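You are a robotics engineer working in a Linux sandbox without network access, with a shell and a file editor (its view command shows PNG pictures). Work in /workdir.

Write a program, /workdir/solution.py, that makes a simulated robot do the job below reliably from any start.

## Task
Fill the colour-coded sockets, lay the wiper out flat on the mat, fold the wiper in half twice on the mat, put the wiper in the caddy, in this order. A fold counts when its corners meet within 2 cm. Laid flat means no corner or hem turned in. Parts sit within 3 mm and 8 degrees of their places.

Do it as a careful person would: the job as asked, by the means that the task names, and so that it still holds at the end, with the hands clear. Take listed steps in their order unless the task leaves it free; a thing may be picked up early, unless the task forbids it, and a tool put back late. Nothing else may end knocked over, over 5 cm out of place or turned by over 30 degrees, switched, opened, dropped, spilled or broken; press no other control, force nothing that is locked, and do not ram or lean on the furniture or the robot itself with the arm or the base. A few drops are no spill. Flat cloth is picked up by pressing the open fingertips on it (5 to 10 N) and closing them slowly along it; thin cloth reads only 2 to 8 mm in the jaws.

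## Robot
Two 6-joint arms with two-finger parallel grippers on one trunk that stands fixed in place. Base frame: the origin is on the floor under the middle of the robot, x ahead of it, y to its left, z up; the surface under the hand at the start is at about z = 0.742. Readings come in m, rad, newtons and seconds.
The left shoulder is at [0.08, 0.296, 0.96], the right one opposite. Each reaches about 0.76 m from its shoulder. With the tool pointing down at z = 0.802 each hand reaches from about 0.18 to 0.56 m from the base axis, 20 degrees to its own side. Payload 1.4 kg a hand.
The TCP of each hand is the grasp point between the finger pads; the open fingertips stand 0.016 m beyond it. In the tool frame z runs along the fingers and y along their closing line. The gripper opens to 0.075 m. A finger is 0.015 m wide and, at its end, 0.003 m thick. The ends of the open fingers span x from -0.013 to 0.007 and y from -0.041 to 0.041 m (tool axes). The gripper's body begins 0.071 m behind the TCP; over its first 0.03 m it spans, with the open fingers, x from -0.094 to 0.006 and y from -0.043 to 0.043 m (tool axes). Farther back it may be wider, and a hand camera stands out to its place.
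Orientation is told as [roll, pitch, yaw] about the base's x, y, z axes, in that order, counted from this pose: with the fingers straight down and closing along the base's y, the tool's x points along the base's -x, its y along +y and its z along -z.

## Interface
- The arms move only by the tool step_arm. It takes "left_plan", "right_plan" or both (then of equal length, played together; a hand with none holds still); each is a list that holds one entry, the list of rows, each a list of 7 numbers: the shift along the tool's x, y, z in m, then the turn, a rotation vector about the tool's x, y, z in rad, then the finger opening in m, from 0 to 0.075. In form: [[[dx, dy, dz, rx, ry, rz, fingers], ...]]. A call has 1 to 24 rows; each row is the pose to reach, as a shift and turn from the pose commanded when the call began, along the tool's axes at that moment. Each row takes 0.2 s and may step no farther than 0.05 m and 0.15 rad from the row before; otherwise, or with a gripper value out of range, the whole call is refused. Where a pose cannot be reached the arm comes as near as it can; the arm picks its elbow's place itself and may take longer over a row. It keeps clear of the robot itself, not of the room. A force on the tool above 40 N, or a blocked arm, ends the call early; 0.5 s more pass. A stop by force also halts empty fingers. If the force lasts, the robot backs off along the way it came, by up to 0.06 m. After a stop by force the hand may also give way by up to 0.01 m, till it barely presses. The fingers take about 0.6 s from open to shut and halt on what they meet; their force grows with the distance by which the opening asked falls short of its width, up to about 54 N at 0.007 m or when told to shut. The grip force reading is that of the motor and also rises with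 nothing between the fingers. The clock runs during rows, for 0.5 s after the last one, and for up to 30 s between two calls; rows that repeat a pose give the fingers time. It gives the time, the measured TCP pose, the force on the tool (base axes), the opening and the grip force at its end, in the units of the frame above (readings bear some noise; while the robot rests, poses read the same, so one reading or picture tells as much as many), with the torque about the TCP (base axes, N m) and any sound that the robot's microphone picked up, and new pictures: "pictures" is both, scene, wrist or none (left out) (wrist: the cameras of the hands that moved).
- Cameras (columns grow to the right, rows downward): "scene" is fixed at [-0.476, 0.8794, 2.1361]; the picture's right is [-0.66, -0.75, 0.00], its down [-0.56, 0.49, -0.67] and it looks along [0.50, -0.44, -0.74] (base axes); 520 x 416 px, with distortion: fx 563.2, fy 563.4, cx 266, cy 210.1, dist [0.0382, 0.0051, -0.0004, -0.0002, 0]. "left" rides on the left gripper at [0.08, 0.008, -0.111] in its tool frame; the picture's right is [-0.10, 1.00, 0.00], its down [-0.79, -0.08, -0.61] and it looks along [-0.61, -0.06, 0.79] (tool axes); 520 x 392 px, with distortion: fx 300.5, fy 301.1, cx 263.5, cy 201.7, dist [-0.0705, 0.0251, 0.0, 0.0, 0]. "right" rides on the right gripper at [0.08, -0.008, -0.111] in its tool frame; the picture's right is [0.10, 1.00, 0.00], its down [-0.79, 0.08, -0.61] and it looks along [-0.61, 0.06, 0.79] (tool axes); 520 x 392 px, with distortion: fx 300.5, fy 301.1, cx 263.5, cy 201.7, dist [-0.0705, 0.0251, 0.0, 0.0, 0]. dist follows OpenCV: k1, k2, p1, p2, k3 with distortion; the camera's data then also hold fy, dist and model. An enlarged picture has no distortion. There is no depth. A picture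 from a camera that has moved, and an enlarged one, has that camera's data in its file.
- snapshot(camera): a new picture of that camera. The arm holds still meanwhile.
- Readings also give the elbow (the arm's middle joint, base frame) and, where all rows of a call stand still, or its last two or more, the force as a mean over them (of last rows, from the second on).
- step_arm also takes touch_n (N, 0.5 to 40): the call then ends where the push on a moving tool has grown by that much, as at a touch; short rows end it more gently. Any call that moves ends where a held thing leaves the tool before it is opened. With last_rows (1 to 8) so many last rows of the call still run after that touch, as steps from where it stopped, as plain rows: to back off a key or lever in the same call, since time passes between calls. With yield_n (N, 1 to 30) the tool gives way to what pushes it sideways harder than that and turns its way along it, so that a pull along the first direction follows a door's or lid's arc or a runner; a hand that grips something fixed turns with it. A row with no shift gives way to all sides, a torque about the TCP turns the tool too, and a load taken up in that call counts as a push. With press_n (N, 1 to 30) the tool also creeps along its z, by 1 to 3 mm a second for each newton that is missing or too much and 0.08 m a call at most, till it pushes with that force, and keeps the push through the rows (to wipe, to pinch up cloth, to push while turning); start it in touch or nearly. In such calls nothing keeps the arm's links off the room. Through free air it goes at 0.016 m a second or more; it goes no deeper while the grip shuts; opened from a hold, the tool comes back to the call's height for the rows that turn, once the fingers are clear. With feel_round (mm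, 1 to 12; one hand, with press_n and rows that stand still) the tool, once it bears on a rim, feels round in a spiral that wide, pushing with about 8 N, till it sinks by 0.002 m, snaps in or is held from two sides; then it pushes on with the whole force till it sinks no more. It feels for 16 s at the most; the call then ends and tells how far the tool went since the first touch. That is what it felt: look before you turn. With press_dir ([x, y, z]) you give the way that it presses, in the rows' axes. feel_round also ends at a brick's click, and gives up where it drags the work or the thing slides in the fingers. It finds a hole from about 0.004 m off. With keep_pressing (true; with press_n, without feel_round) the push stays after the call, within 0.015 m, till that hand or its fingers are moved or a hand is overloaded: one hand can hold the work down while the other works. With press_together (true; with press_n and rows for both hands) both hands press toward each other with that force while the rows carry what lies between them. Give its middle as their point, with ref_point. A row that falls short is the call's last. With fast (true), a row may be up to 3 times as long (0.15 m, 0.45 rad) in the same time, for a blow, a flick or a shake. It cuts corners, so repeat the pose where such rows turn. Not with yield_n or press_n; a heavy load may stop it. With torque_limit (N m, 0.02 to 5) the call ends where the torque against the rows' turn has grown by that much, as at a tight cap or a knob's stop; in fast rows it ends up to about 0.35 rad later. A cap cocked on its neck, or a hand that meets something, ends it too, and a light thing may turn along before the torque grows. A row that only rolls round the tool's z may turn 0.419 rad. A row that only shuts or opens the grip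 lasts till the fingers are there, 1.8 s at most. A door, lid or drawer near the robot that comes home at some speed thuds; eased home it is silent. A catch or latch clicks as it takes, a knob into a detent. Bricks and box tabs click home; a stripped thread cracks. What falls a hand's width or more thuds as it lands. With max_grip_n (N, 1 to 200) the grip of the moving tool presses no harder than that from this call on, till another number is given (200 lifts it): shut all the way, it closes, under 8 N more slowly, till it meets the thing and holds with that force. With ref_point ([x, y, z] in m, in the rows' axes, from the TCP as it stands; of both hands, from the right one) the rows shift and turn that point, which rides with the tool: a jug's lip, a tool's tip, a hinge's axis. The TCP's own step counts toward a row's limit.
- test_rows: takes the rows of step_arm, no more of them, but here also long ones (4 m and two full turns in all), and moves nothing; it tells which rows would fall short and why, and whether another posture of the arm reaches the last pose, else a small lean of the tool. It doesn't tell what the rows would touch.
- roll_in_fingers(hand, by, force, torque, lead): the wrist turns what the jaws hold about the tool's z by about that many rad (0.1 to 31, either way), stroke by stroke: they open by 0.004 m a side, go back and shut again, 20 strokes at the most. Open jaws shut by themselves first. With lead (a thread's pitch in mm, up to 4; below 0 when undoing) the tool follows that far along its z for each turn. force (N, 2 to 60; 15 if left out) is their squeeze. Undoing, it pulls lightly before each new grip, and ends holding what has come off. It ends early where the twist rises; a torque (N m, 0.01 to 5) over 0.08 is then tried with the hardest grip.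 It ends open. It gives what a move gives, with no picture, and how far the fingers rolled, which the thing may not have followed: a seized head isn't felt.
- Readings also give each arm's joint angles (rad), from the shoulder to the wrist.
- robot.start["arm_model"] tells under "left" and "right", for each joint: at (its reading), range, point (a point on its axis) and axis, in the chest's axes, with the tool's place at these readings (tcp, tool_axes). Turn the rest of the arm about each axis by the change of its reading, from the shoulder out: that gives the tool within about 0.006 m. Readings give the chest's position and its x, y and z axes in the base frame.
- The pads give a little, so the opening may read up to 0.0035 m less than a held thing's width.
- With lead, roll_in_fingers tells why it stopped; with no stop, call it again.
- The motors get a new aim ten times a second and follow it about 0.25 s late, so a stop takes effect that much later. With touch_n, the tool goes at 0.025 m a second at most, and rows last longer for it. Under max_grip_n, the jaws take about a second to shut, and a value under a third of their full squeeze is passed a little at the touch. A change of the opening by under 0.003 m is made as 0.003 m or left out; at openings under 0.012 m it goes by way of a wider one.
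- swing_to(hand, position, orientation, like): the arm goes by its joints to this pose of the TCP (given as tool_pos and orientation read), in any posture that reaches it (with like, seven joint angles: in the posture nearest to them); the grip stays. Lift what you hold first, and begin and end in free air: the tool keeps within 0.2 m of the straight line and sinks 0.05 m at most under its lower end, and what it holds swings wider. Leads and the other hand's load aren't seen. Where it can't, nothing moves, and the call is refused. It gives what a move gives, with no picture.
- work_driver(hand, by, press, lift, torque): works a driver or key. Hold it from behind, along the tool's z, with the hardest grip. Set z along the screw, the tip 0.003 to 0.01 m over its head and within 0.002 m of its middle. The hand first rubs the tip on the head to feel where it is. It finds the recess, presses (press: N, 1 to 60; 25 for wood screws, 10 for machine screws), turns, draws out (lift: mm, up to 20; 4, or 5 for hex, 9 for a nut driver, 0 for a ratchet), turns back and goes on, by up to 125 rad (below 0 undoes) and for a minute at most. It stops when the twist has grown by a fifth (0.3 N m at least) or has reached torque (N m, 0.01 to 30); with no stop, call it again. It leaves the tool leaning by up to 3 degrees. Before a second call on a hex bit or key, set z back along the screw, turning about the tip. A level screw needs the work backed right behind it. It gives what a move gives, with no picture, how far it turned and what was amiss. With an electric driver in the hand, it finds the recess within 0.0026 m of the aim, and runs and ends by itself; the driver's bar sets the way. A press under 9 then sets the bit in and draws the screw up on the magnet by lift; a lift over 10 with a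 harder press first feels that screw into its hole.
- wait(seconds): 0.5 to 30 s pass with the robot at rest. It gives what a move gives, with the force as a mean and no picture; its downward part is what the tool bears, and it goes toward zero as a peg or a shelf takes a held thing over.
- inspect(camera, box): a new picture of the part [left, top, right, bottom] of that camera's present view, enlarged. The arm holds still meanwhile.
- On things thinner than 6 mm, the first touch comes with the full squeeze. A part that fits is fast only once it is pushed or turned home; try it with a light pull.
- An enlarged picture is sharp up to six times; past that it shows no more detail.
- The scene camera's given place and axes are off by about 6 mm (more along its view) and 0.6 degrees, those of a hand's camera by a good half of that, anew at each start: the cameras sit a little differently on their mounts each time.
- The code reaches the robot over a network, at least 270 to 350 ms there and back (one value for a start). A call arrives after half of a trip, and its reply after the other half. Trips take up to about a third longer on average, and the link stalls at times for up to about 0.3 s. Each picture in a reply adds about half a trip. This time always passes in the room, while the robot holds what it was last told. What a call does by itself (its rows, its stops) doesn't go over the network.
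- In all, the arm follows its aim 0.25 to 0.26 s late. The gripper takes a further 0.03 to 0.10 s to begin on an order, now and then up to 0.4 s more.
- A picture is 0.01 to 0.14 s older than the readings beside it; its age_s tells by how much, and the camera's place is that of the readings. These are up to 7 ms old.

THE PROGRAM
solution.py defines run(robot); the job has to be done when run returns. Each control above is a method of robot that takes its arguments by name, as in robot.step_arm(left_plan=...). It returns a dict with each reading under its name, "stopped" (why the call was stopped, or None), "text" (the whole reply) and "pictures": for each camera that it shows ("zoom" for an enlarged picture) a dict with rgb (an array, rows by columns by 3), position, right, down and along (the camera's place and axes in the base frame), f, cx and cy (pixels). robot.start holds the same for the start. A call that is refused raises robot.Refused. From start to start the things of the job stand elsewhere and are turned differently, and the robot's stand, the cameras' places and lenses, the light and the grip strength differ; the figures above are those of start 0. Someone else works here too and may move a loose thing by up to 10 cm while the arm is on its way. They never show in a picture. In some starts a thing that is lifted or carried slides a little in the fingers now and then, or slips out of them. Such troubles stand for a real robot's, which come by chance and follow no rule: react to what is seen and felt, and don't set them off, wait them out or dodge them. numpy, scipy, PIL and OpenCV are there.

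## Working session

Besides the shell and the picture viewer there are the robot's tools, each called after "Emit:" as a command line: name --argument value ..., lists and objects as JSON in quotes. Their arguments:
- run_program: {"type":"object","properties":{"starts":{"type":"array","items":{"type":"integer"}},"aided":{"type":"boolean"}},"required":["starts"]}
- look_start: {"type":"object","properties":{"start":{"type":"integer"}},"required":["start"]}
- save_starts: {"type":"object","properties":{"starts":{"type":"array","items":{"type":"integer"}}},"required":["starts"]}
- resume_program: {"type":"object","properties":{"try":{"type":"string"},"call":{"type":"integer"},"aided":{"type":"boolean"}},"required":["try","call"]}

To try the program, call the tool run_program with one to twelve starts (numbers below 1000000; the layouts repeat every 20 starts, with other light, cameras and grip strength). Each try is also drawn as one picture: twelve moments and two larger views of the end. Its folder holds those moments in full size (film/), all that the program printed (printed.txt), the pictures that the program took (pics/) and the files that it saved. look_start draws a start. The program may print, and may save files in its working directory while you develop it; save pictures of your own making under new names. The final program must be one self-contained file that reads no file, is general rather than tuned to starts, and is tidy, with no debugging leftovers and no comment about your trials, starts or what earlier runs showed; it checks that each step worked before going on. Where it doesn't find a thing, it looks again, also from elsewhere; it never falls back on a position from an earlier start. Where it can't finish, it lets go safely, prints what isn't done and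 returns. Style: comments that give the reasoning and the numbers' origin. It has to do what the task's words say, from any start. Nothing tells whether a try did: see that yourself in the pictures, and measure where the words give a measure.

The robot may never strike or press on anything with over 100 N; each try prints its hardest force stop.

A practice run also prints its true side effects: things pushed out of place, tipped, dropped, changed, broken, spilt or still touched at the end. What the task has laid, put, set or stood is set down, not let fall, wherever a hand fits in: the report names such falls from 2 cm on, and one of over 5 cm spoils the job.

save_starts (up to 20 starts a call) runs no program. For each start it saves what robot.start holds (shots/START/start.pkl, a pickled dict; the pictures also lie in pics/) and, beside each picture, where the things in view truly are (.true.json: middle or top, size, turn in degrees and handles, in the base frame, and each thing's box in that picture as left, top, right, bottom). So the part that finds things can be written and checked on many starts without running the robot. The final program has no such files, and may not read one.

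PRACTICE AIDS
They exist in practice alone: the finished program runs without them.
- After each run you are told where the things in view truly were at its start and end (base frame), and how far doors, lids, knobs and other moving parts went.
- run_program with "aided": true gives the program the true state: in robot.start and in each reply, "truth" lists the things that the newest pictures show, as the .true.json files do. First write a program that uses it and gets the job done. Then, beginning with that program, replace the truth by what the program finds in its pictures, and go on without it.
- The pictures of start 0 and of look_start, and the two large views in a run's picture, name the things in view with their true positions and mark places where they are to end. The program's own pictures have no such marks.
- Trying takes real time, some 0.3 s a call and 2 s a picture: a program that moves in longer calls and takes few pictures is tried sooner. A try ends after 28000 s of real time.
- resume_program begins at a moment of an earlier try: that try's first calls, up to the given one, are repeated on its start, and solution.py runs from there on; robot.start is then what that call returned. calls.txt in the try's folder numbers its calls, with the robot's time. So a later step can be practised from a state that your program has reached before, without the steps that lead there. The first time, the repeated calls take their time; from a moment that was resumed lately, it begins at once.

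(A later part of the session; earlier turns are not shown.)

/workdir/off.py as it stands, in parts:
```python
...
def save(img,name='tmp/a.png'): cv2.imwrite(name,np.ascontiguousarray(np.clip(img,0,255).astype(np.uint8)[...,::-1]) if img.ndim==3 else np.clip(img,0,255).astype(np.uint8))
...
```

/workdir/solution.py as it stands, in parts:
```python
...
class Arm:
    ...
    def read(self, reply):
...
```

View /workdir/tmp/s.png

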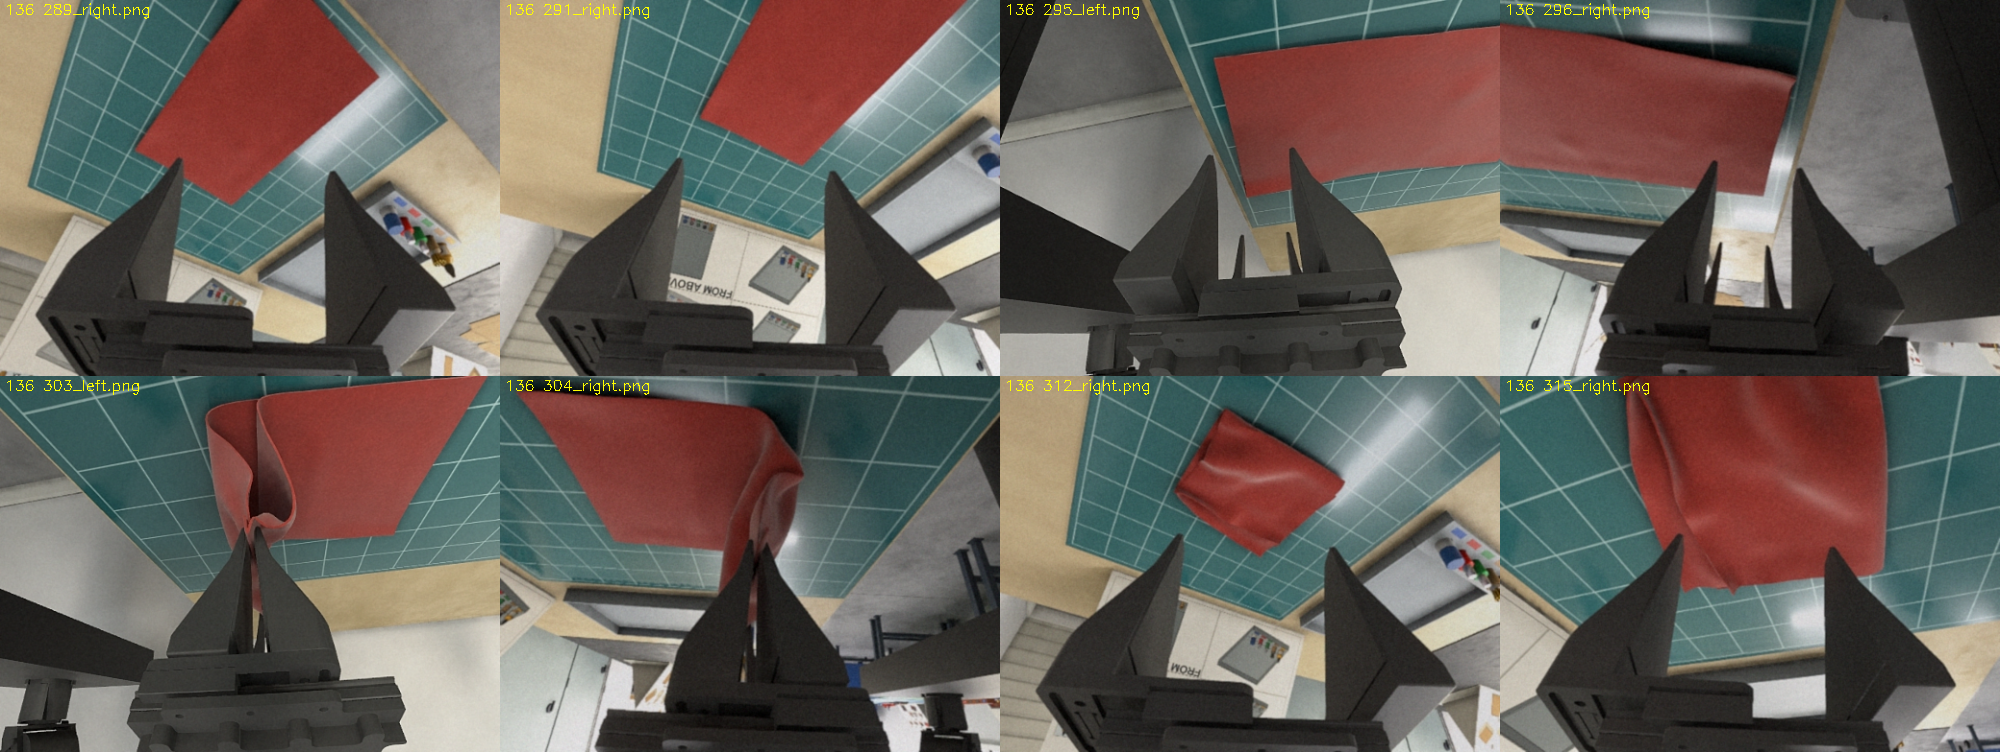

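```bash
cd /workdir && cat > x21.py <<'E'
import glob,sys
def pairs(d):
    fs=sorted(glob.glob(d+'/pics/*.png')); out=[]
    for a,b in zip(fs,fs[1:]):
        if a.endswith('left.png') and b.endswith('right.png') and int(b.split('/')[-1][:3])==int(a.split('/')[-1][:3])+1: out.append((a,b))
    return out
if __name__=='__main__':
  for d in sorted(glob.glob('runs/194_*')+glob.glob('runs/192_*')+glob.glob('runs/191_*')+glob.glob('runs/188_*')):
    L=[l.split() for l in open(d+'/calls.txt') if l[0].isdigit()]
    ps=pairs(d); a=int(ps[-2][1].split('/')[-1][:3]); b=int(ps[-1][0].split('/')[-1][:3])
    T={int(l[0]):(float(l[1]),l[3]) for l in L}
    print(d[5:],a,b,' '.join(f'{T[i][1][:4]}{T[i][0]-T[i-1][0]:.1f}' for i in range(a-1,b+2) if i in T))
E
python x21.py
```

```text
188_start100 254 260 step1.8 step5.2 step1.2 step1.3 step2.2 snap0.3 step1.7 snap0.3 step2.3
188_start101 271 278 step1.2 step1.3 step2.2 snap0.4 step2.2 snap0.3 step1.6 step1.3 step1.8 step5.1
188_start102 275 282 step4.8 step1.3 step1.2 step2.3 snap0.3 step2.4 snap0.3 step1.4 step1.3 step1.8
188_start103 290 297 step1.2 step1.2 step2.2 snap0.3 step2.2 snap0.3 step1.4 step1.2 step1.8 step5.0
188_start104 308 315 step1.2 step1.3 step2.3 snap0.3 step2.3 snap0.4 step1.4 step1.2 step2.0 step5.1
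188_start105 289 296 step1.3 step2.3 snap0.3 step2.4 snap0.4 step1.4 step1.3 step1.9 step5.1 step1.3
188_start106 305 311 snap0.3 step2.2 snap0.4 step1.4 step1.3 step1.8 step5.1 step1.4 step1.5
188_start107 311 318 step1.3 step2.3 snap0.3 step2.3 snap0.3 step1.6 step1.2 step1.9 step5.1 step1.5
188_start108 277 284 step1.5 step1.2 step2.3 snap0.3 step2.3 snap0.3 step1.4 step1.2 step1.9 step5.0
188_start109 276 282 step1.3 step1.2 step2.3 snap0.3 step2.3 snap0.4 step1.4 step1.2 step1.9
188_start110 313 320 step2.3 snap0.3 step2.3 snap0.3 step1.4 step1.3 step1.8 step5.1 step1.5 step1.4
188_start111 301 308 step2.4 snap0.2 step2.1 snap0.3 step1.4 step1.3 step1.8 step5.0 step1.5 step1.4
191_start112 303 310 step2.2 snap0.4 step2.2 snap0.4 step1.4 step1.3 step1.8 step5.1 step1.5 step1.4
191_start113 337 344 step2.5 snap0.4 step1.6 step1.3 step1.9 step5.2 step1.4 step1.5 snap0.3 step1.5
191_start114 276 283 step4.9 step1.3 step1.2 step2.3 snap0.4 step2.3 snap0.4 step1.5 step1.3 step1.8
191_start115 291 297 step4.9 step1.3 step1.2 step2.3 snap0.4 step1.7 snap0.4 step2.3 snap0.4
191_start116 290 297 step4.9 step1.3 step1.4 step2.3 snap0.3 step2.4 snap0.4 step1.4 step1.2 step1.9
191_start117 284 290 step4.8 step1.3 step1.3 step2.2 snap0.4 step2.4 snap0.3 step1.5 step1.3
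191_start118 303 310 step1.3 step1.3 step2.3 snap0.4 step2.4 snap0.4 step1.4 step1.3 step2.1 step5.0
191_start119 297 304 step1.3 step2.3 snap0.3 step2.3 snap0.3 step1.6 step1.3 step1.8 step5.1 step1.5
191_start120 252 259 step4.9 step1.3 step1.3 step2.3 snap0.4 step2.3 snap0.4 step1.5 step1.2 step1.9
191_start121 318 324 step2.2 snap0.4 step1.5 step1.3 step1.8 step5.1 step1.7 step1.5 snap0.3
191_start122 260 266 step1.3 step1.8 step4.8 step1.3 step1.2 step2.3 snap0.3 step2.3 snap0.3
191_start123 290 297 step4.9 step1.2 step1.3 step2.2 snap0.4 step1.6 snap0.4 step2.0 snap0.4 step1.4
192_start124 290 297 step1.2 step2.3 snap0.3 step2.2 snap0.3 step1.4 step1.3 step1.8 step5.1 step1.4
192_start125 280 287 step1.2 step1.3 step2.5 snap0.4 step2.3 snap0.3 step1.7 step1.2 step1.9 step5.2
192_start126 280 287 step1.2 step1.3 step2.3 snap0.4 step2.3 snap0.3 step1.5 step1.3 step1.8 step5.1
192_start127 311 318 step2.2 snap0.4 step2.4 snap0.3 step1.4 step1.3 step1.9 step5.1 step1.3 step1.4
192_start128 225 265 step3.5 step1.3 step3.2 snap0.5 snap0.6 step3.8 step2.1 step1.7 step1.5 step4.0 step3.6 snap0.4 step3.2 wait2.0 snap0.5 step1.9 step1.9 step4.9 step1.6 step1.7 step2.5 wait2.0 snap0.4 step2.6 snap0.4 step1.5 step1.3 step1.9 step5.1 step1.3 step1.6 snap0.4 step1.4 step1.4 step2.0 step5.0 step1.4 step1.4 step2.4 snap0.3 step2.3 snap0.4 step1.5
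192_start129 269 276 step1.9 step4.8 step1.3 step1.2 step2.3 snap0.3 step2.3 snap0.4 step1.4 step1.3
192_start130 294 301 step1.3 step1.3 step2.2 snap0.3 step2.3 snap0.3 step1.4 step1.3 step1.8 step5.0
192_start131 300 306 step2.3 snap0.4 step2.3 snap0.4 step1.5 step1.4 step1.9 step5.1 step1.5
192_start132 308 314 step1.7 step1.3 step1.8 step5.2 step1.3 step1.5 snap0.3 step1.6 step1.4
192_start133 386 392 step1.5 step1.3 step1.8 step5.1 step1.5 step1.5 snap0.3 step1.5 step1.4
192_start134 334 340 snap0.3 step2.2 snap0.3 step1.4 step1.3 step1.8 step5.0 step1.5 step1.3
192_start135 251 258 step1.9 step4.9 step1.3 step1.3 step2.3 snap0.3 step2.3 snap0.4 step1.5 step1.3
194_start136 296 303 step4.8 step1.2 step1.3 step2.4 snap0.3 step2.3 snap0.3 step1.6 step1.2 step1.8
194_start137 249 302 step2.1 snap0.3 step1.9 snap0.3 step2.2 snap0.4 step4.1 snap0.3 snap0.6 step1.6 step1.9 step3.5 step1.3 step3.1 snap0.3 snap0.5 step3.7 step1.9 step1.7 step1.5 step3.7 step3.0 snap0.4 step3.0 snap0.3 step1.8 step1.9 step5.1 step1.4 step1.6 step2.5 snap0.3 step2.5 snap0.4 step1.4 step1.2 step2.0 step5.0 step1.4 step1.5 snap0.4 step1.4 step1.2 step1.8 step4.9 step1.2 step1.2 step2.4 snap0.3 step2.3 snap0.4 step1.4 step1.2 step1.8 step5.1 step1.5
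194_start138 309 315 step1.2 step2.4 snap0.3 step2.3 snap0.3 step1.4 step1.4 step1.9 step5.0
194_start139 295 302 step1.3 step1.3 step2.2 snap0.3 step2.3 snap0.4 step1.4 step1.2 step1.8 step5.1
194_start140 259 265 step1.9 step4.8 step1.3 step1.3 step2.3 snap0.3 step2.3 snap0.3 step1.4
194_start141 272 279 step1.4 step2.2 snap0.4 step1.6 snap0.3 step2.3 snap0.3 step1.6 step1.3 step1.9
194_start142 310 317 step1.3 step1.2 step2.3 snap0.4 step2.4 snap0.3 step1.5 step1.2 step1.9 step5.0
194_start143 300 307 step1.2 step1.3 step2.3 snap0.4 step2.3 snap0.3 step1.4 step1.3 step1.9 step5.0
194_start144 334 340 step1.8 snap0.4 step2.5 snap0.3 step1.7 step1.3 step1.8 step5.3 step1.4
194_start145 294 300 step1.3 step1.3 step2.3 snap0.5 step2.3 snap0.4 step1.5 step1.2 step1.9
194_start148 313 320 step1.2 step2.2 snap0.3 step2.3 snap0.2 step1.4 step1.3 step1.8 step5.0 step1.4
194_start152 413 419 step1.5 step1.5 snap0.4 step1.5 step1.2 step2.0 step4.9 step1.4 step1.4
```

```bash
cd /workdir && cat > x21.py <<'E'
import glob,sys
for d in sorted(glob.glob('runs/194_*')+glob.glob('runs/192_start132')+glob.glob('runs/188_start110')):
    L=[l.split() for l in open(d+'/calls.txt') if l[0].isdigit()]
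    T={int(l[0]):(float(l[1]),l[3]) for l in L}
    ps=[i for i in T if i+1 in T and T[i][1]==T[i+1][1]=='snapshot']
    a,b=ps[-2],ps[-1]
    print(d[5:],a,b,' '.join(f'{T[i][1][:4]}{T[i][0]-T[i-1][0]:.1f}' for i in range(a-1,b+3) if i in T))
E
python x21.py; ls runs/194_start136/film; cat runs/194_start136/calls.txt | head -3
```

```text
188_start110 271 278 step4.4 snap0.3 snap0.5 step1.7 step1.8 step3.5 step1.3 step3.1 snap0.3 snap0.5 step3.7
192_start132 266 273 step4.3 snap0.4 snap0.5 step1.7 step1.9 step3.4 step1.4 step3.1 snap0.4 snap0.5 step3.7
194_start136 256 263 step4.4 snap0.3 snap0.5 step1.6 step1.8 step3.5 step1.2 step3.1 snap0.3 snap0.5 step3.6
194_start137 255 262 step4.1 snap0.3 snap0.6 step1.6 step1.9 step3.5 step1.3 step3.1 snap0.3 snap0.5 step3.7
194_start138 267 274 step4.3 snap0.3 snap0.5 step1.6 step1.8 step3.4 step1.2 step3.1 snap0.3 snap0.5 step3.8
194_start139 256 263 step4.1 snap0.3 snap0.5 step1.7 step1.8 step3.5 step1.8 step3.0 snap0.4 snap0.5 step3.6
194_start140 222 229 step4.2 snap0.3 snap0.5 step1.7 step1.9 step3.5 step1.2 step3.1 snap0.3 snap0.5 step3.8
194_start141 232 239 step4.1 snap0.3 snap0.5 step1.6 step1.9 step3.4 step1.2 step3.1 snap0.3 snap0.5 step3.8
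194_start142 269 276 step4.3 snap0.4 snap0.5 step1.7 step1.8 step3.5 step1.3 step3.1 snap0.4 snap0.5 step4.0
194_start143 260 267 step4.4 snap0.3 snap0.5 step1.7 step2.1 step3.4 step1.3 step3.1 snap0.4 snap0.6 step3.7
194_start144 291 298 step4.4 snap0.5 snap0.6 step1.8 step1.9 step3.6 step1.3 step3.1 snap0.4 snap0.7 step3.9
194_start145 253 260 step4.4 snap0.3 snap0.5 step1.8 step1.8 step3.6 step1.2 step3.2 snap0.4 snap0.5 step3.8
194_start148 271 278 step4.2 snap0.3 snap0.4 step1.6 step1.8 step3.5 step1.2 step3.0 snap0.3 snap0.5 step3.6
194_start152 364 371 step4.2 snap0.3 snap0.5 step1.6 step1.9 step3.5 step1.2 step3.1 snap0.4 snap0.5 step3.6
00_0s.png
01_23s.png
02_60s.png
03_86s.png
04_109s.png
05_160s.png
06_198s.png
07_273s.png
08_337s.png
09_422s.png
10_586s.png
11_635s.png
1 2.7 s step_arm
2 3.8 s swing_to
3 4.8 s swing_to
```

```bash
cd /workdir && cat > r1.py <<'E'
import numpy as np
from scipy.spatial.transform import Rotation
from PIL import Image
DOWN=np.diag([-1.,1,-1])
def run(robot):
    o=robot.wait(seconds=0.5)
    R={a:Rotation.from_euler('xyz',o[a+'_orientation']).as_matrix()@DOWN for a in('left','right')}
    print({k:o[k] for k in o if 'gap' in k or 'pos' in k or 'ft_' in k})
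    ims=[]; cur=np.zeros(3)
    def snap():
        row=[]
        for a in('left','right'):
            row.append(np.asarray(robot.inspect(camera=a,box=[110,0,420,232])['pictures']['zoom']['rgb']))
        ims.append(np.hstack([np.asarray(Image.fromarray(r).resize((330,247))) for r in row]))
    def go(pts):
        nonlocal cur
        pts=[np.array([x,0,z]) for x,z in pts]
        o=robot.step_arm(**{a+'_plan':[[[*map(float,R[a].T@(p-cur)),0,0,0,0.0] for p in pts]] for a in R},pictures='none'); cur=pts[-1]
        print(np.round(cur,3),o['stopped'],o['left_finger_gap'],o['right_finger_gap'])
    sh=(1-np.cos(np.linspace(0,np.pi,25)[1:]))/2
    arch=[(0.2*k,0.002+0.008*k+0.15*np.sqrt(k-k*k)) for k in sh[:11]]
    snap()
    for a,b in((0,2),(2,4),(4,7),(7,11)): go(arch[a:b]); snap()
    go([(x-0.025*(1-i/10),z) for i,(x,z) in list(enumerate(arch))[::-1][1:]]); snap()
    go([(x-0.025,z) for x,z in arch[1:]]); snap()
    go([(x,z) for x,z in arch[-1:]]); snap()
    ims.append(ims[-1]*0)
    Image.fromarray(np.vstack([np.hstack(ims[i:i+3]) for i in(0,3,6)])).save('steps.png')
E
cp r1.py solution.py
```

```text
(no output)
```

Emit:
resume_program --try "194_start136" --call 261

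```text
start 136: the program ran to its end; ended at 426 s after 24 calls; force stops 0; side effects: shift cloth is still touched; picture: runs/195_start136/film.png
truly, at the start (base frame, m): oil dropper middle [0.355, 0.349, 0.782], turned -24.0 degrees; tip brush middle [0.338, 0.209, 0.776], turned -52.0 degrees; green gauge middle [0.349, 0.287, 0.773], turned 39.0 degrees; red gauge middle [0.325, 0.49, 0.773], turned -51.0 degrees; wax stick middle [0.395, 0.424, 0.771], turned 179.0 degrees; wiper middle [0.516, -0.388, 0.742], its own corners [[0.324, -0.298, 0.742], [0.384, -0.558, 0.742], [0.713, -0.482, 0.741], [0.646, -0.212, 0.743]], 99% lying open; mat top [0.52, -0.07, 0.742], turned -90.0 degrees; caddy top [0.588, 0.275, 0.744], turned -90.0 degrees; caddy middle [0.56, 0.275, 0.752], turned -90.0 degrees
truly, at the end (base frame, m): oil dropper middle [0.428, 0.354, 0.786], turned 15.0 degrees; tip brush middle [0.428, 0.314, 0.78], turned -33.0 degrees; green gauge middle [0.427, 0.275, 0.776], turned 25.0 degrees; red gauge middle [0.428, 0.234, 0.776], turned -23.0 degrees; wax stick middle [0.428, 0.194, 0.774], turned 174.0 degrees; wiper middle [0.455, -0.067, 0.77], its own corners [[0.425, 0.005, 0.825], [0.56, 0.009, 0.743], [0.559, 0.013, 0.744], [0.425, 0.013, 0.829]], 32% lying open; mat top [0.52, -0.07, 0.742], turned -90.0 degrees; caddy top [0.588, 0.275, 0.744], turned -90.0 degrees; caddy middle [0.56, 0.275, 0.752], turned -90.0 degrees; leaflet middle [0.869, 0.01, 0.873], turned -90.0 degrees
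truly, parts that move: spares box lid flap turns from 90 (shut) to 0 (open) degrees: 0 at the start, 0 to 0 on the way, 0 at the end
{'left_tool_pos': [0.337, 0.0009, 0.7627], 'left_orientation': [0.017, -0.461, -1.651], 'left_ft_force': [-0.9, 0.1, 0.9], 'left_mean force': [-0.7, 0.47, 0.68], 'left_torque': [-0.04, 0.03, 0.05], 'left_finger_gap': 0.0036, 'left_grasp_force': 56.7, 'left_joint angles': [0.763, 0.628, 0.0, 1.934, 0.262, 1.23, -0.829], 'left_elbow': [0.187, 0.179, 1.1741], 'right_tool_pos': [0.3316, -0.1324, 0.7609], 'right_ft_force': [-1.0, -0.6, 0.9], 'right_finger_gap': 0.0038, 'chest position': [-0.0, -0.0001, 0.9601]}
[0.003 0.    0.022] None 0.0036 0.0038
[0.013 0.    0.04 ] None 0.0036 0.0038
[0.039 0.    0.063] None 0.0036 0.0038
[0.087 0.    0.08 ] None 0.0036 0.0038
[-0.024  0.     0.012] None 0.0036 0.0038
[0.062 0.    0.08 ] None 0.0036 0.0038
[0.087 0.    0.08 ] None 0.0036 0.0038
```

View /workdir/runs/195_start136/steps.png

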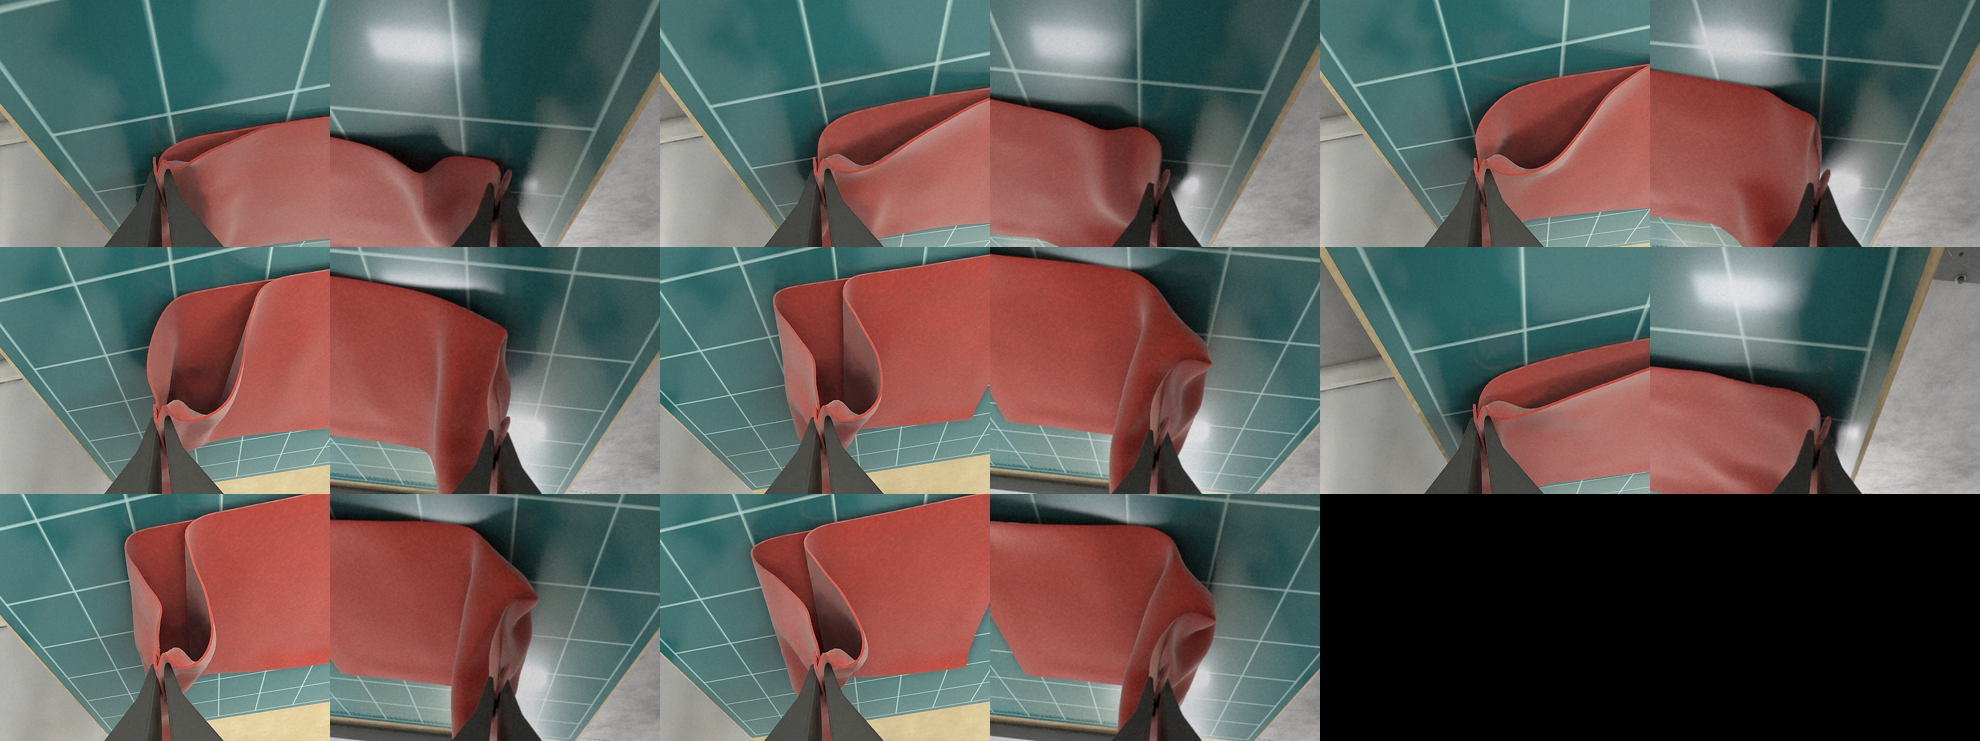

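```bash
cd /workdir && cp tmp/final_v3.py solution.py && cat > x22.py <<'E'
import pickle,glob,numpy as np,re
from scipy.spatial.transform import Rotation
DOWN=np.diag([-1.,1,-1])
def tip(o,a): return np.array(o[a+'_tool_pos'])+Rotation.from_euler('xyz',o[a+'_orientation']).as_matrix()@DOWN@[0,0,0.016]
for d in sorted(glob.glob('runs/19[03]_*')+glob.glob('runs/18[679]_*')):
    try: L=pickle.load(open(d+'/log.pkl','rb'))
    except: continue
    idx=[i for i,(n,k,o) in enumerate(L) if n=='step_arm' and 'left_plan' in k and 'right_plan' in k and len(k['left_plan'][0])==2 and k['left_plan'][0][-1][6]==0 and o['left_finger_gap']>0.0028 and o['left_tool_pos'][0]<0.42]
    if not idx: continue
    i=idx[-1]; S=[j for j in range(i+1) if L[j][0]=='step_arm'][-4:]
    s=''
    for a in('left','right'):
        p=[tip(L[j][2],a)*1e3 for j in S]
        s+=f' | {a[0]} press{p[1][0]-p[0][0]:5.1f} close{p[2][0]-p[1][0]:5.1f} unload{p[3][0]-p[2][0]:5.1f} dz{p[3][2]-p[2][2]:4.1f} fz{L[S[1]][2][a+"_ft_force"][2]:5.1f},{L[S[2]][2][a+"_ft_force"][2]:5.1f} w{L[S[3]][2][a+"_finger_gap"]*1e3:.1f}'
    m=re.findall(r'\] (P\d+\S*)',open(d+'/printed.txt').read())
    print(d[5:].ljust(13),s,m[-1] if m else '')
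E
python x22.py
```

```text
186_start63    | l press -3.3 close 10.6 unload 10.1 dz 5.3 fz  8.0, 10.6 w4.0 | r press -1.2 close  6.2 unload 11.3 dz 3.2 fz 10.9, 10.5 w4.0 P40(1,3,2|-11,-1,19|-36,-3,18)
186_start65    | l press -4.2 close  9.2 unload  9.4 dz 5.1 fz  6.1,  8.4 w3.9 | r press -5.3 close  8.7 unload 12.6 dz 3.0 fz  6.6, 10.6 w3.7 P27(1,2,2|-10,-4,19|-15,-13,19)
186_start67    | l press -5.7 close 10.5 unload  5.4 dz 1.9 fz  7.7,  6.4 w3.6 | r press -4.9 close  8.9 unload 11.8 dz 3.3 fz  8.5, 12.1 w3.9 P20(0,3,2|0,-2,16|-6,-7,18)
186_start70    | l press -5.6 close 10.2 unload  8.4 dz 4.6 fz  7.2,  9.1 w4.8 | r press -4.8 close 12.5 unload  9.9 dz 1.2 fz  6.9, 10.1 w3.6 P37(1,2,2|-11,-4,20|-33,-3,17)
186_start72    | l press -2.7 close 13.1 unload  5.0 dz 2.1 fz  6.7,  7.5 w3.8 | r press -5.2 close  6.7 unload 13.5 dz 4.0 fz  4.7, 10.6 w4.0 P35(-3,7,1|-17,6,19|-29,-2,19)
186_start73    | l press -4.6 close 11.1 unload  6.4 dz 2.6 fz  9.2,  9.2 w3.6 | r press -4.2 close 11.4 unload  7.2 dz 0.6 fz  9.4, 13.5 w3.6 P38(-5,10,1|-7,3,17|-34,0,18)
186_start75    | l press -1.3 close 10.5 unload  6.1 dz 3.0 fz  8.2, 10.4 w3.4 | r press -2.0 close 11.5 unload  6.7 dz 1.4 fz  8.3, 11.4 w7.3 P26(1,3,2|-14,-1,18|-21,-2,16)
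186_start77    | l press -4.4 close 10.3 unload  4.3 dz 2.2 fz 10.8,  8.6 w5.3 | r press -3.0 close 12.8 unload  6.6 dz 1.0 fz  7.7, 10.4 w3.7 P29(1,3,2|-10,-1,17|-20,-7,20)
186_start79    | l press -4.6 close 11.5 unload  6.4 dz 2.3 fz  6.8,  9.9 w3.9 | r press -2.6 close 11.3 unload 12.7 dz 3.2 fz  8.4, 12.9 w3.9 P29(1,4,2|-12,-1,18|-20,-5,20)
186_start80    | l press -4.7 close 13.2 unload  6.3 dz 2.6 fz  6.4,  8.0 w3.7 | r press -3.5 close 10.6 unload  9.0 dz 1.7 fz  9.2, 11.5 w3.7 P41(-8,13,0|-7,1,17|-37,-0,18)
186_start88    | l press -1.4 close  9.6 unload  6.7 dz 3.6 fz  8.6,  8.9 w3.7 | r press -4.0 close 13.2 unload  6.7 dz 1.4 fz  5.9,  9.8 w3.7 P27(2,3,2|-9,-1,18|-16,-9,19)
186_start98    | l press -4.5 close 10.1 unload  8.9 dz 4.5 fz  8.1,  8.8 w3.0 | r press -3.5 close  7.6 unload 13.6 dz 5.1 fz  7.8, 10.0 w3.7 P28(-12,16,0|-11,3,16|-23,6,14)
187_start63    | l press -5.5 close 10.2 unload 10.0 dz 4.2 fz  6.9,  8.8 w4.0 | r press -6.0 close  9.5 unload 13.0 dz 3.4 fz  6.3, 11.2 w8.3 P30(2,4,2|-5,-2,17|-23,-6,16)
187_start65    | l press -6.3 close  9.8 unload  8.3 dz 4.6 fz  7.5,  8.3 w3.7 | r press -5.2 close  8.9 unload 11.4 dz 2.1 fz  5.8, 12.4 w3.9 P25(1,2,2|-6,-2,17|-13,-11,19)
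187_start67    | l press -3.0 close  9.4 unload  6.4 dz 2.1 fz  8.1,  8.8 w3.9 | r press -6.2 close 10.3 unload 12.5 dz 3.7 fz  7.2,  9.5 w3.9 P19(2,1,2|11,1,15|2,-6,18)
187_start70    | l press -3.6 close 10.9 unload  8.3 dz 4.1 fz  9.4,  8.2 w3.6 | r press -1.9 close 11.0 unload  8.5 dz 1.0 fz  7.7,  9.9 w4.0 P22(2,3,2|-7,1,19|-9,-6,19)
187_start72    | l press -3.8 close  9.9 unload  6.4 dz 1.5 fz  7.9,  8.6 w5.8 | r press -6.0 close 10.0 unload 10.3 dz 3.0 fz  7.4, 12.4 w4.1 P29(1,2,2|-13,-1,18|-21,-8,19)
187_start73    | l press -4.2 close 11.1 unload  7.7 dz 4.3 fz  7.9,  8.8 w3.9 | r press -5.5 close  9.7 unload  8.1 dz 1.0 fz  9.4, 13.4 w3.9 P24(-0,3,2|2,1,17|-9,-7,21)
187_start75    | l press -3.5 close 11.1 unload  5.3 dz 2.3 fz  9.7,  8.9 w4.0 | r press -3.0 close 11.2 unload  8.6 dz 1.5 fz  7.8, 10.3 w3.7 P25(1,2,2|-10,1,17|-14,-6,20)
187_start77    | l press -2.4 close  9.1 unload  5.7 dz 2.3 fz  7.9, 10.8 w3.8 | r press -3.5 close 11.4 unload  6.7 dz 1.3 fz  7.1, 10.6 w3.8 P25(1,4,2|-7,2,19|-15,-5,19)
187_start79    | l press -4.8 close 11.4 unload  9.2 dz 4.5 fz  9.2,  9.6 w4.2 | r press -3.3 close 11.0 unload 10.8 dz 2.4 fz  8.3, 11.0 w3.8 P25(-0,2,2|-6,-2,20|-12,-5,21)
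187_start80    | l press -2.1 close  9.9 unload  7.8 dz 3.4 fz  9.1,  7.6 w3.7 | r press -2.3 close  8.5 unload  9.5 dz 1.6 fz  9.4, 12.7 w4.3 P17(-0,4,2|4,-1,16|0,-2,17)
187_start88    | l press -2.3 close 10.0 unload  5.3 dz 2.4 fz  8.0,  9.5 w3.7 | r press -5.2 close 11.1 unload  6.0 dz 1.0 fz  7.4,  9.4 w3.7 P26(2,2,2|-8,-2,19|-12,-12,19)
187_start98    | l press -5.2 close 10.5 unload  6.7 dz 3.1 fz  8.2,  8.4 w7.3 | r press -4.4 close 10.0 unload 11.6 dz 4.1 fz  5.9,  8.9 w3.7 P28(3,2,2|-5,-6,19|-15,-12,19)
189_start37    | l press -3.9 close 10.1 unload  7.1 dz 3.4 fz  7.3,  9.3 w4.2 | r press -2.4 close  9.5 unload  7.6 dz 1.1 fz  5.8, 10.7 w3.9 
189_start38    | l press -4.3 close 12.4 unload  8.6 dz 4.7 fz  8.0,  8.6 w4.0 | r press -6.8 close 10.0 unload  9.2 dz 4.3 fz  7.6,  9.5 w4.3 
189_start40    | l press -5.6 close 10.4 unload  7.1 dz 2.4 fz  9.4,  9.8 w3.5 | r press -3.7 close 11.9 unload  7.4 dz 0.6 fz  8.7, 12.8 w3.9 
189_start41    | l press -3.6 close 11.0 unload  5.5 dz 3.5 fz  7.3,  8.7 w3.6 | r press -4.7 close 10.6 unload  7.5 dz 2.6 fz  6.2,  9.8 w3.6 
189_start42    | l press -2.6 close  8.6 unload  8.8 dz 3.0 fz  7.2, 10.7 w4.1 | r press -4.3 close  9.0 unload 11.5 dz 1.6 fz  9.4,  8.8 w3.7 
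189_start43    | l press -6.5 close  9.4 unload 11.6 dz 5.4 fz  7.6,  9.5 w4.0 | r press -5.5 close  9.0 unload 11.5 dz 2.3 fz  7.5,  8.0 w3.6 
189_start44    | l press -4.2 close 10.5 unload  6.9 dz 4.5 fz 10.1,  8.8 w3.3 | r press -4.2 close 11.5 unload  9.2 dz 2.0 fz  6.6, 10.6 w3.7 
189_start47    | l press -2.8 close  9.9 unload  4.8 dz 1.4 fz  7.2,  9.7 w7.7 | r press -5.7 close 10.6 unload 13.5 dz 3.9 fz  8.4, 13.1 w3.7 
189_start48    | l press -2.6 close 10.9 unload  6.2 dz 1.7 fz  9.0,  9.5 w3.9 | r press -6.4 close 13.0 unload  9.5 dz 2.4 fz  6.0,  9.6 w3.9 
189_start49    | l press -3.3 close 10.5 unload  7.8 dz 4.7 fz  5.0,  9.1 w4.0 | r press -4.1 close 11.1 unload  8.6 dz 0.3 fz 11.4, 11.8 w4.0 
189_start51    | l press -5.1 close 11.9 unload  9.7 dz 5.1 fz  7.7,  8.2 w4.1 | r press -4.6 close 10.8 unload 10.1 dz 1.4 fz  6.6, 10.5 w3.8 
189_start54    | l press -4.3 close 11.2 unload  9.3 dz 4.1 fz  8.4,  8.2 w3.9 | r press -4.3 close 11.6 unload  7.6 dz 2.8 fz  7.7, 10.9 w6.6 
190_start52    | l press -2.6 close 10.4 unload  6.1 dz 2.1 fz  8.1,  8.3 w4.8 | r press -7.2 close 10.3 unload 10.7 dz 3.4 fz  6.3,  9.1 w3.8 P31(1,3,2|-11,3,20|-23,-3,20)
190_start55    | l press -3.0 close 11.0 unload  6.7 dz 2.1 fz  9.3,  8.4 w3.8 | r press -5.8 close 10.7 unload  5.8 dz 1.3 fz  5.4,  8.7 w3.7 P28(2,1,2|-9,-0,18|-18,-9,19)
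190_start57    | l press -3.7 close 10.5 unload  6.1 dz 2.7 fz  8.0,  9.0 w3.5 | r press -5.4 close 11.0 unload  7.3 dz 1.8 fz  7.2, 10.3 w5.5 P22(1,3,2|-11,1,17|-14,-2,17)
190_start58    | l press -3.7 close 11.9 unload  7.0 dz 3.4 fz  6.6,  8.8 w3.5 | r press -5.5 close  9.7 unload  9.8 dz 4.2 fz  6.7,  9.2 w6.0 P20(1,3,1|-11,-1,17|-13,-1,15)
190_start59    | l press -5.5 close 11.2 unload  7.7 dz 4.3 fz  7.4,  9.4 w8.4 | r press -4.2 close 12.2 unload 10.5 dz 3.0 fz  8.9, 11.2 w3.6 P28(2,3,2|-10,1,18|-19,-2,20)
190_start61    | l press -5.2 close 10.1 unload  8.3 dz 5.6 fz  8.1,  7.9 w4.5 | r press -5.1 close  7.7 unload 11.1 dz 2.4 fz  8.7, 10.0 w4.0 P20(1,2,2|-4,-2,17|-6,-10,17)
190_start63    | l press -5.8 close 11.5 unload  9.5 dz 5.4 fz  7.1,  8.5 w3.6 | r press -4.9 close  8.5 unload 12.0 dz 2.0 fz  7.5, 10.6 w4.0 P35(2,3,2|-11,-1,19|-29,-3,18)
190_start70    | l press -4.0 close 10.9 unload  8.6 dz 5.5 fz  8.0,  8.4 w3.6 | r press -4.2 close 10.0 unload  9.5 dz 1.3 fz  9.4, 10.8 w3.6 P27(2,3,2|-8,-0,17|-15,-7,20)
190_start72    | l press -6.4 close 11.1 unload  5.9 dz 2.8 fz  9.0,  9.7 w4.0 | r press -6.7 close 10.4 unload 10.8 dz 2.2 fz  5.3, 10.9 w3.8 P30(-0,4,2|-13,4,17|-23,-2,20)
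190_start73    | l press -3.9 close 11.9 unload  6.3 dz 4.7 fz  8.7,  8.1 w3.9 | r press -5.5 close 10.9 unload  6.4 dz 0.7 fz  8.5, 13.4 w3.6 P26(1,2,2|-7,-3,17|-14,-10,20)
190_start76    | l press -2.2 close 10.8 unload  6.9 dz 2.7 fz  7.4, 10.4 w3.9 | r press -5.6 close  9.3 unload  9.0 dz 2.5 fz  8.7, 11.5 w3.5 P29(2,2,2|-10,1,17|-18,-9,20)
193_start128   | l press -3.6 close  9.8 unload  5.7 dz 3.3 fz  7.9,  9.0 w4.4 | r press -6.9 close 13.1 unload 11.0 dz 2.5 fz  9.1,  8.9 w3.2 P23(2,2,2|3,-3,18|-1,-11,20)
193_start132   | l press -2.1 close 10.2 unload  6.2 dz 1.8 fz 10.1,  9.7 w4.1 | r press -5.6 close 10.0 unload  9.2 dz 2.3 fz  6.7, 10.5 w6.1 P24(-2,3,1|-14,1,19|-13,-4,20)
193_start51    | l press -4.9 close 11.2 unload  9.4 dz 3.4 fz  8.8, 10.1 w9.1 | r press -2.4 close  9.2 unload 10.1 dz 2.9 fz  8.6, 11.8 w4.1 P25(4,1,1|2,-1,11|-13,-6,18)
193_start61    | l press -4.9 close  9.6 unload  8.1 dz 4.8 fz  8.2,  8.9 w3.7 | r press -5.3 close  9.4 unload 12.8 dz 2.4 fz  9.5, 10.5 w4.0 P17(1,2,2|2,2,17|0,0,17)
193_start64    | l press -3.5 close  9.8 unload  9.3 dz 5.7 fz  7.0,  8.3 w4.2 | r press -3.3 close 10.7 unload  9.1 dz 1.5 fz  7.4,  9.6 w3.6 P21(1,3,2|4,0,17|-9,-4,18)
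193_start66    | l press -2.8 close  9.5 unload  7.6 dz 2.5 fz  7.4,  9.5 w4.0 | r press -4.4 close 10.3 unload 10.1 dz 2.1 fz  7.9, 10.9 w3.6 P24(2,2,2|-8,-2,17|-14,-6,18)
193_start70    | l press -4.2 close  9.0 unload  9.0 dz 4.5 fz  7.7,  6.8 w3.2 | r press -5.7 close  9.8 unload  9.5 dz 1.2 fz  7.8,  9.3 w3.6 P18(1,3,2|9,0,15|6,-3,17)
193_start72    | l press -3.8 close 10.0 unload  4.9 dz 1.1 fz  8.9,  7.7 w5.2 | r press -5.4 close  7.9 unload 12.9 dz 4.6 fz  7.2,  9.9 w4.0 P27(1,2,2|-9,1,18|-18,-6,20)
193_start74    | l press -3.7 close 11.3 unload 11.7 dz 5.0 fz  9.0, 10.0 w4.1 | r press -5.0 close  8.9 unload 12.4 dz 2.7 fz 12.2, 12.0 w4.3 P22(1,3,2|-2,2,17|-11,-5,19)
193_start78    | l press -3.9 close  9.6 unload  8.7 dz 3.6 fz  9.3,  9.3 w4.0 | r press -4.9 close 10.2 unload 10.1 dz 4.2 fz  8.3, 10.3 w4.0 P25(1,2,2|-9,-2,19|-13,-10,19)
193_start98    | l press -1.6 close  9.8 unload  8.3 dz 3.4 fz  8.4, 10.0 w4.0 | r press -6.5 close  9.4 unload 14.9 dz 6.4 fz  7.8, 10.7 w4.0 P27(1,2,2|-10,-1,18|-17,-6,20)
```

```bash
cd /workdir && python - <<'E'
import pickle,numpy as np
L=pickle.load(open('runs/190_start76/log.pkl','rb'))
idx=[i for i,(n,k,o) in enumerate(L) if n=='step_arm' and 'left_plan' in k and 'right_plan' in k and len(k['left_plan'][0])==2 and k['left_plan'][0][-1][6]==0 and o['left_finger_gap']>0.0028 and o['left_tool_pos'][0]<0.42]
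i=idx[-1]; S=[j for j in range(len(L)) if L[j][0]=='step_arm']; n=S.index(i)
rows={name:{a:np.array(L[j][1][a+'_plan'][0]) for a in('left','right')} for name,j in zip(('close','unload','swing'),S[n-1:n+2])}
for k,v in rows.items(): print(k,{a:np.round(r[-1],4) for a,r in v.items()},len(v['left']))
pickle.dump(rows,open('tmp/rows.pkl','wb'))
E
cat > r2.py <<'E'
import numpy as np,pickle,json
from PIL import Image
def run(robot):
    V=json.load(open('/workdir/tmp/v.json')); rows=pickle.load(open('/workdir/tmp/rows.pkl','rb')); ims=[]
    u={a:rows['close'][a][-1,:3]/np.linalg.norm(rows['close'][a][-1,:3]) for a in('left','right')}
    def snap():
        row=[np.asarray(robot.inspect(camera=a,box=[110,0,420,232])['pictures']['zoom']['rgb']) for a in u]
        ims.append(np.hstack([np.asarray(Image.fromarray(r).resize((330,247))) for r in row]))
    def go(name,extra):
        P={}
        for a in u:
            r=rows[name][a].copy(); r[:,:3]+=np.asarray(extra,float).reshape(-1,1)*u[a]; P[a+'_plan']=[r.tolist()]
        o=robot.step_arm(**P,pictures='none'); print(name,o['stopped'],o['left_tool_pos'],o['right_tool_pos'],o['left_finger_gap'],o['right_finger_gap'])
    print(V)
    go('close',V['more']*(1-rows['close']['left'][:,6]/0.04)); snap()
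    go('unload',[-V['back']*V.get('first',0.5),-V['back']]); snap()
    go('swing',np.zeros(11)); snap()
    Image.fromarray(np.hstack(ims)).save('steps.png')
E
echo '{"more":0,"back":0}' > tmp/v.json; cp r2.py solution.py
```

```text
close {'left': array([-0.0001,  0.0193,  0.0008,  0.0027, -0.0013, -0.0012,  0.    ]), 'right': array([ 0.0009, -0.0192,  0.0013, -0.0033, -0.0005,  0.0008,  0.    ])} 13
unload {'left': array([-0.0263,  0.0178, -0.0134, -0.0573, -0.0764,  0.0312,  0.    ]), 'right': array([-0.0169, -0.0193, -0.0078,  0.0607, -0.0511, -0.0284,  0.    ])} 2
swing {'left': array([-0.0312,  0.0915, -0.0703,  0.0462, -0.001 , -0.0224,  0.    ]), 'right': array([-0.0261, -0.0959, -0.0666, -0.0517,  0.0011,  0.0202,  0.    ])} 11
```

Emit:
resume_program --try "194_start136" --call 259

```text
start 136: the program ran to its end; ended at 412 s after 9 calls; force stops 0; side effects: shift cloth is still touched; picture: runs/196_start136/film.png
truly, at the start (base frame, m): oil dropper middle [0.355, 0.349, 0.782], turned -24.0 degrees; tip brush middle [0.338, 0.209, 0.776], turned -52.0 degrees; green gauge middle [0.349, 0.287, 0.773], turned 39.0 degrees; red gauge middle [0.325, 0.49, 0.773], turned -51.0 degrees; wax stick middle [0.395, 0.424, 0.771], turned 179.0 degrees; wiper middle [0.516, -0.388, 0.742], its own corners [[0.324, -0.298, 0.742], [0.384, -0.558, 0.742], [0.713, -0.482, 0.741], [0.646, -0.212, 0.743]], 99% lying open; mat top [0.52, -0.07, 0.742], turned -90.0 degrees; caddy top [0.588, 0.275, 0.744], turned -90.0 degrees; caddy middle [0.56, 0.275, 0.752], turned -90.0 degrees
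truly, at the end (base frame, m): oil dropper middle [0.428, 0.354, 0.786], turned 15.0 degrees; tip brush middle [0.428, 0.314, 0.78], turned -33.0 degrees; green gauge middle [0.427, 0.275, 0.776], turned 25.0 degrees; red gauge middle [0.428, 0.234, 0.776], turned -23.0 degrees; wax stick middle [0.428, 0.194, 0.774], turned 174.0 degrees; wiper middle [0.464, -0.072, 0.765], its own corners [[0.428, 0.001, 0.823], [0.578, 0.002, 0.743], [0.58, 0.005, 0.745], [0.428, 0.009, 0.826]], 32% lying open; mat top [0.52, -0.07, 0.742], turned -90.0 degrees; caddy top [0.588, 0.275, 0.744], turned -90.0 degrees; caddy middle [0.56, 0.275, 0.752], turned -90.0 degrees; leaflet middle [0.869, 0.01, 0.873], turned -90.0 degrees
truly, parts that move: spares box lid flap turns from 90 (shut) to 0 (open) degrees: 0 at the start, 0 to 0 on the way, 0 at the end
{'more': 0, 'back': 0}
close None [0.3306, 0.0061, 0.7601] [0.3223, -0.1346, 0.759] 0.0036 0.0067
unload None [0.3389, 0.0002, 0.7636] [0.3316, -0.1316, 0.7618] 0.0034 0.0061
swing None [0.4301, -0.0011, 0.8411] [0.4242, -0.1386, 0.8388] 0.0034 0.0061
```

View /workdir/runs/196_start136/steps.png

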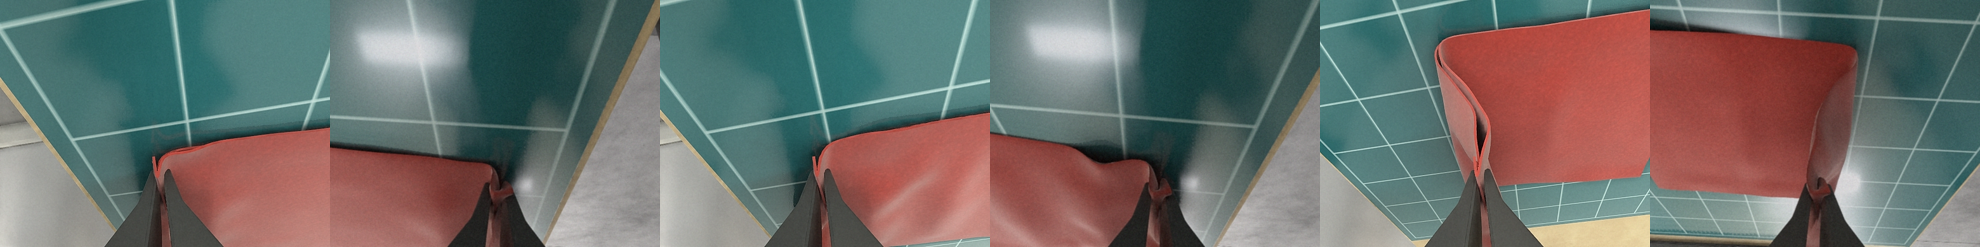

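```bash
cd /workdir && echo '{"more":0,"back":0.014}' > tmp/v.json
```

```text
(no output)
```

Emit:
resume_program --try "194_start136" --call 259

```text
start 136: the program ran to its end; ended at 412 s after 9 calls; force stops 0; side effects: shift cloth is still touched; picture: runs/197_start136/film.png
truly, at the start (base frame, m): oil dropper middle [0.355, 0.349, 0.782], turned -24.0 degrees; tip brush middle [0.338, 0.209, 0.776], turned -52.0 degrees; green gauge middle [0.349, 0.287, 0.773], turned 39.0 degrees; red gauge middle [0.325, 0.49, 0.773], turned -51.0 degrees; wax stick middle [0.395, 0.424, 0.771], turned 179.0 degrees; wiper middle [0.516, -0.388, 0.742], its own corners [[0.324, -0.298, 0.742], [0.384, -0.558, 0.742], [0.713, -0.482, 0.741], [0.646, -0.212, 0.743]], 99% lying open; mat top [0.52, -0.07, 0.742], turned -90.0 degrees; caddy top [0.588, 0.275, 0.744], turned -90.0 degrees; caddy middle [0.56, 0.275, 0.752], turned -90.0 degrees
truly, at the end (base frame, m): oil dropper middle [0.428, 0.354, 0.786], turned 15.0 degrees; tip brush middle [0.428, 0.314, 0.78], turned -33.0 degrees; green gauge middle [0.427, 0.275, 0.776], turned 25.0 degrees; red gauge middle [0.428, 0.234, 0.776], turned -23.0 degrees; wax stick middle [0.428, 0.194, 0.774], turned 174.0 degrees; wiper middle [0.457, -0.068, 0.77], its own corners [[0.414, 0.0, 0.824], [0.573, 0.004, 0.743], [0.565, 0.018, 0.744], [0.414, 0.008, 0.828]], 32% lying open; mat top [0.52, -0.07, 0.742], turned -90.0 degrees; caddy top [0.588, 0.275, 0.744], turned -90.0 degrees; caddy middle [0.56, 0.275, 0.752], turned -90.0 degrees; leaflet middle [0.869, 0.01, 0.873], turned -90.0 degrees
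{'more': 0, 'back': 0.014}
close None [0.3303, 0.0062, 0.7602] [0.3226, -0.1345, 0.7589] 0.0061 0.0065
unload None [0.3288, 0.0007, 0.7628] [0.3204, -0.1321, 0.7606] 0.0038 0.0061
swing None [0.4162, -0.0009, 0.8421] [0.4099, -0.1372, 0.8402] 0.0038 0.0061
```

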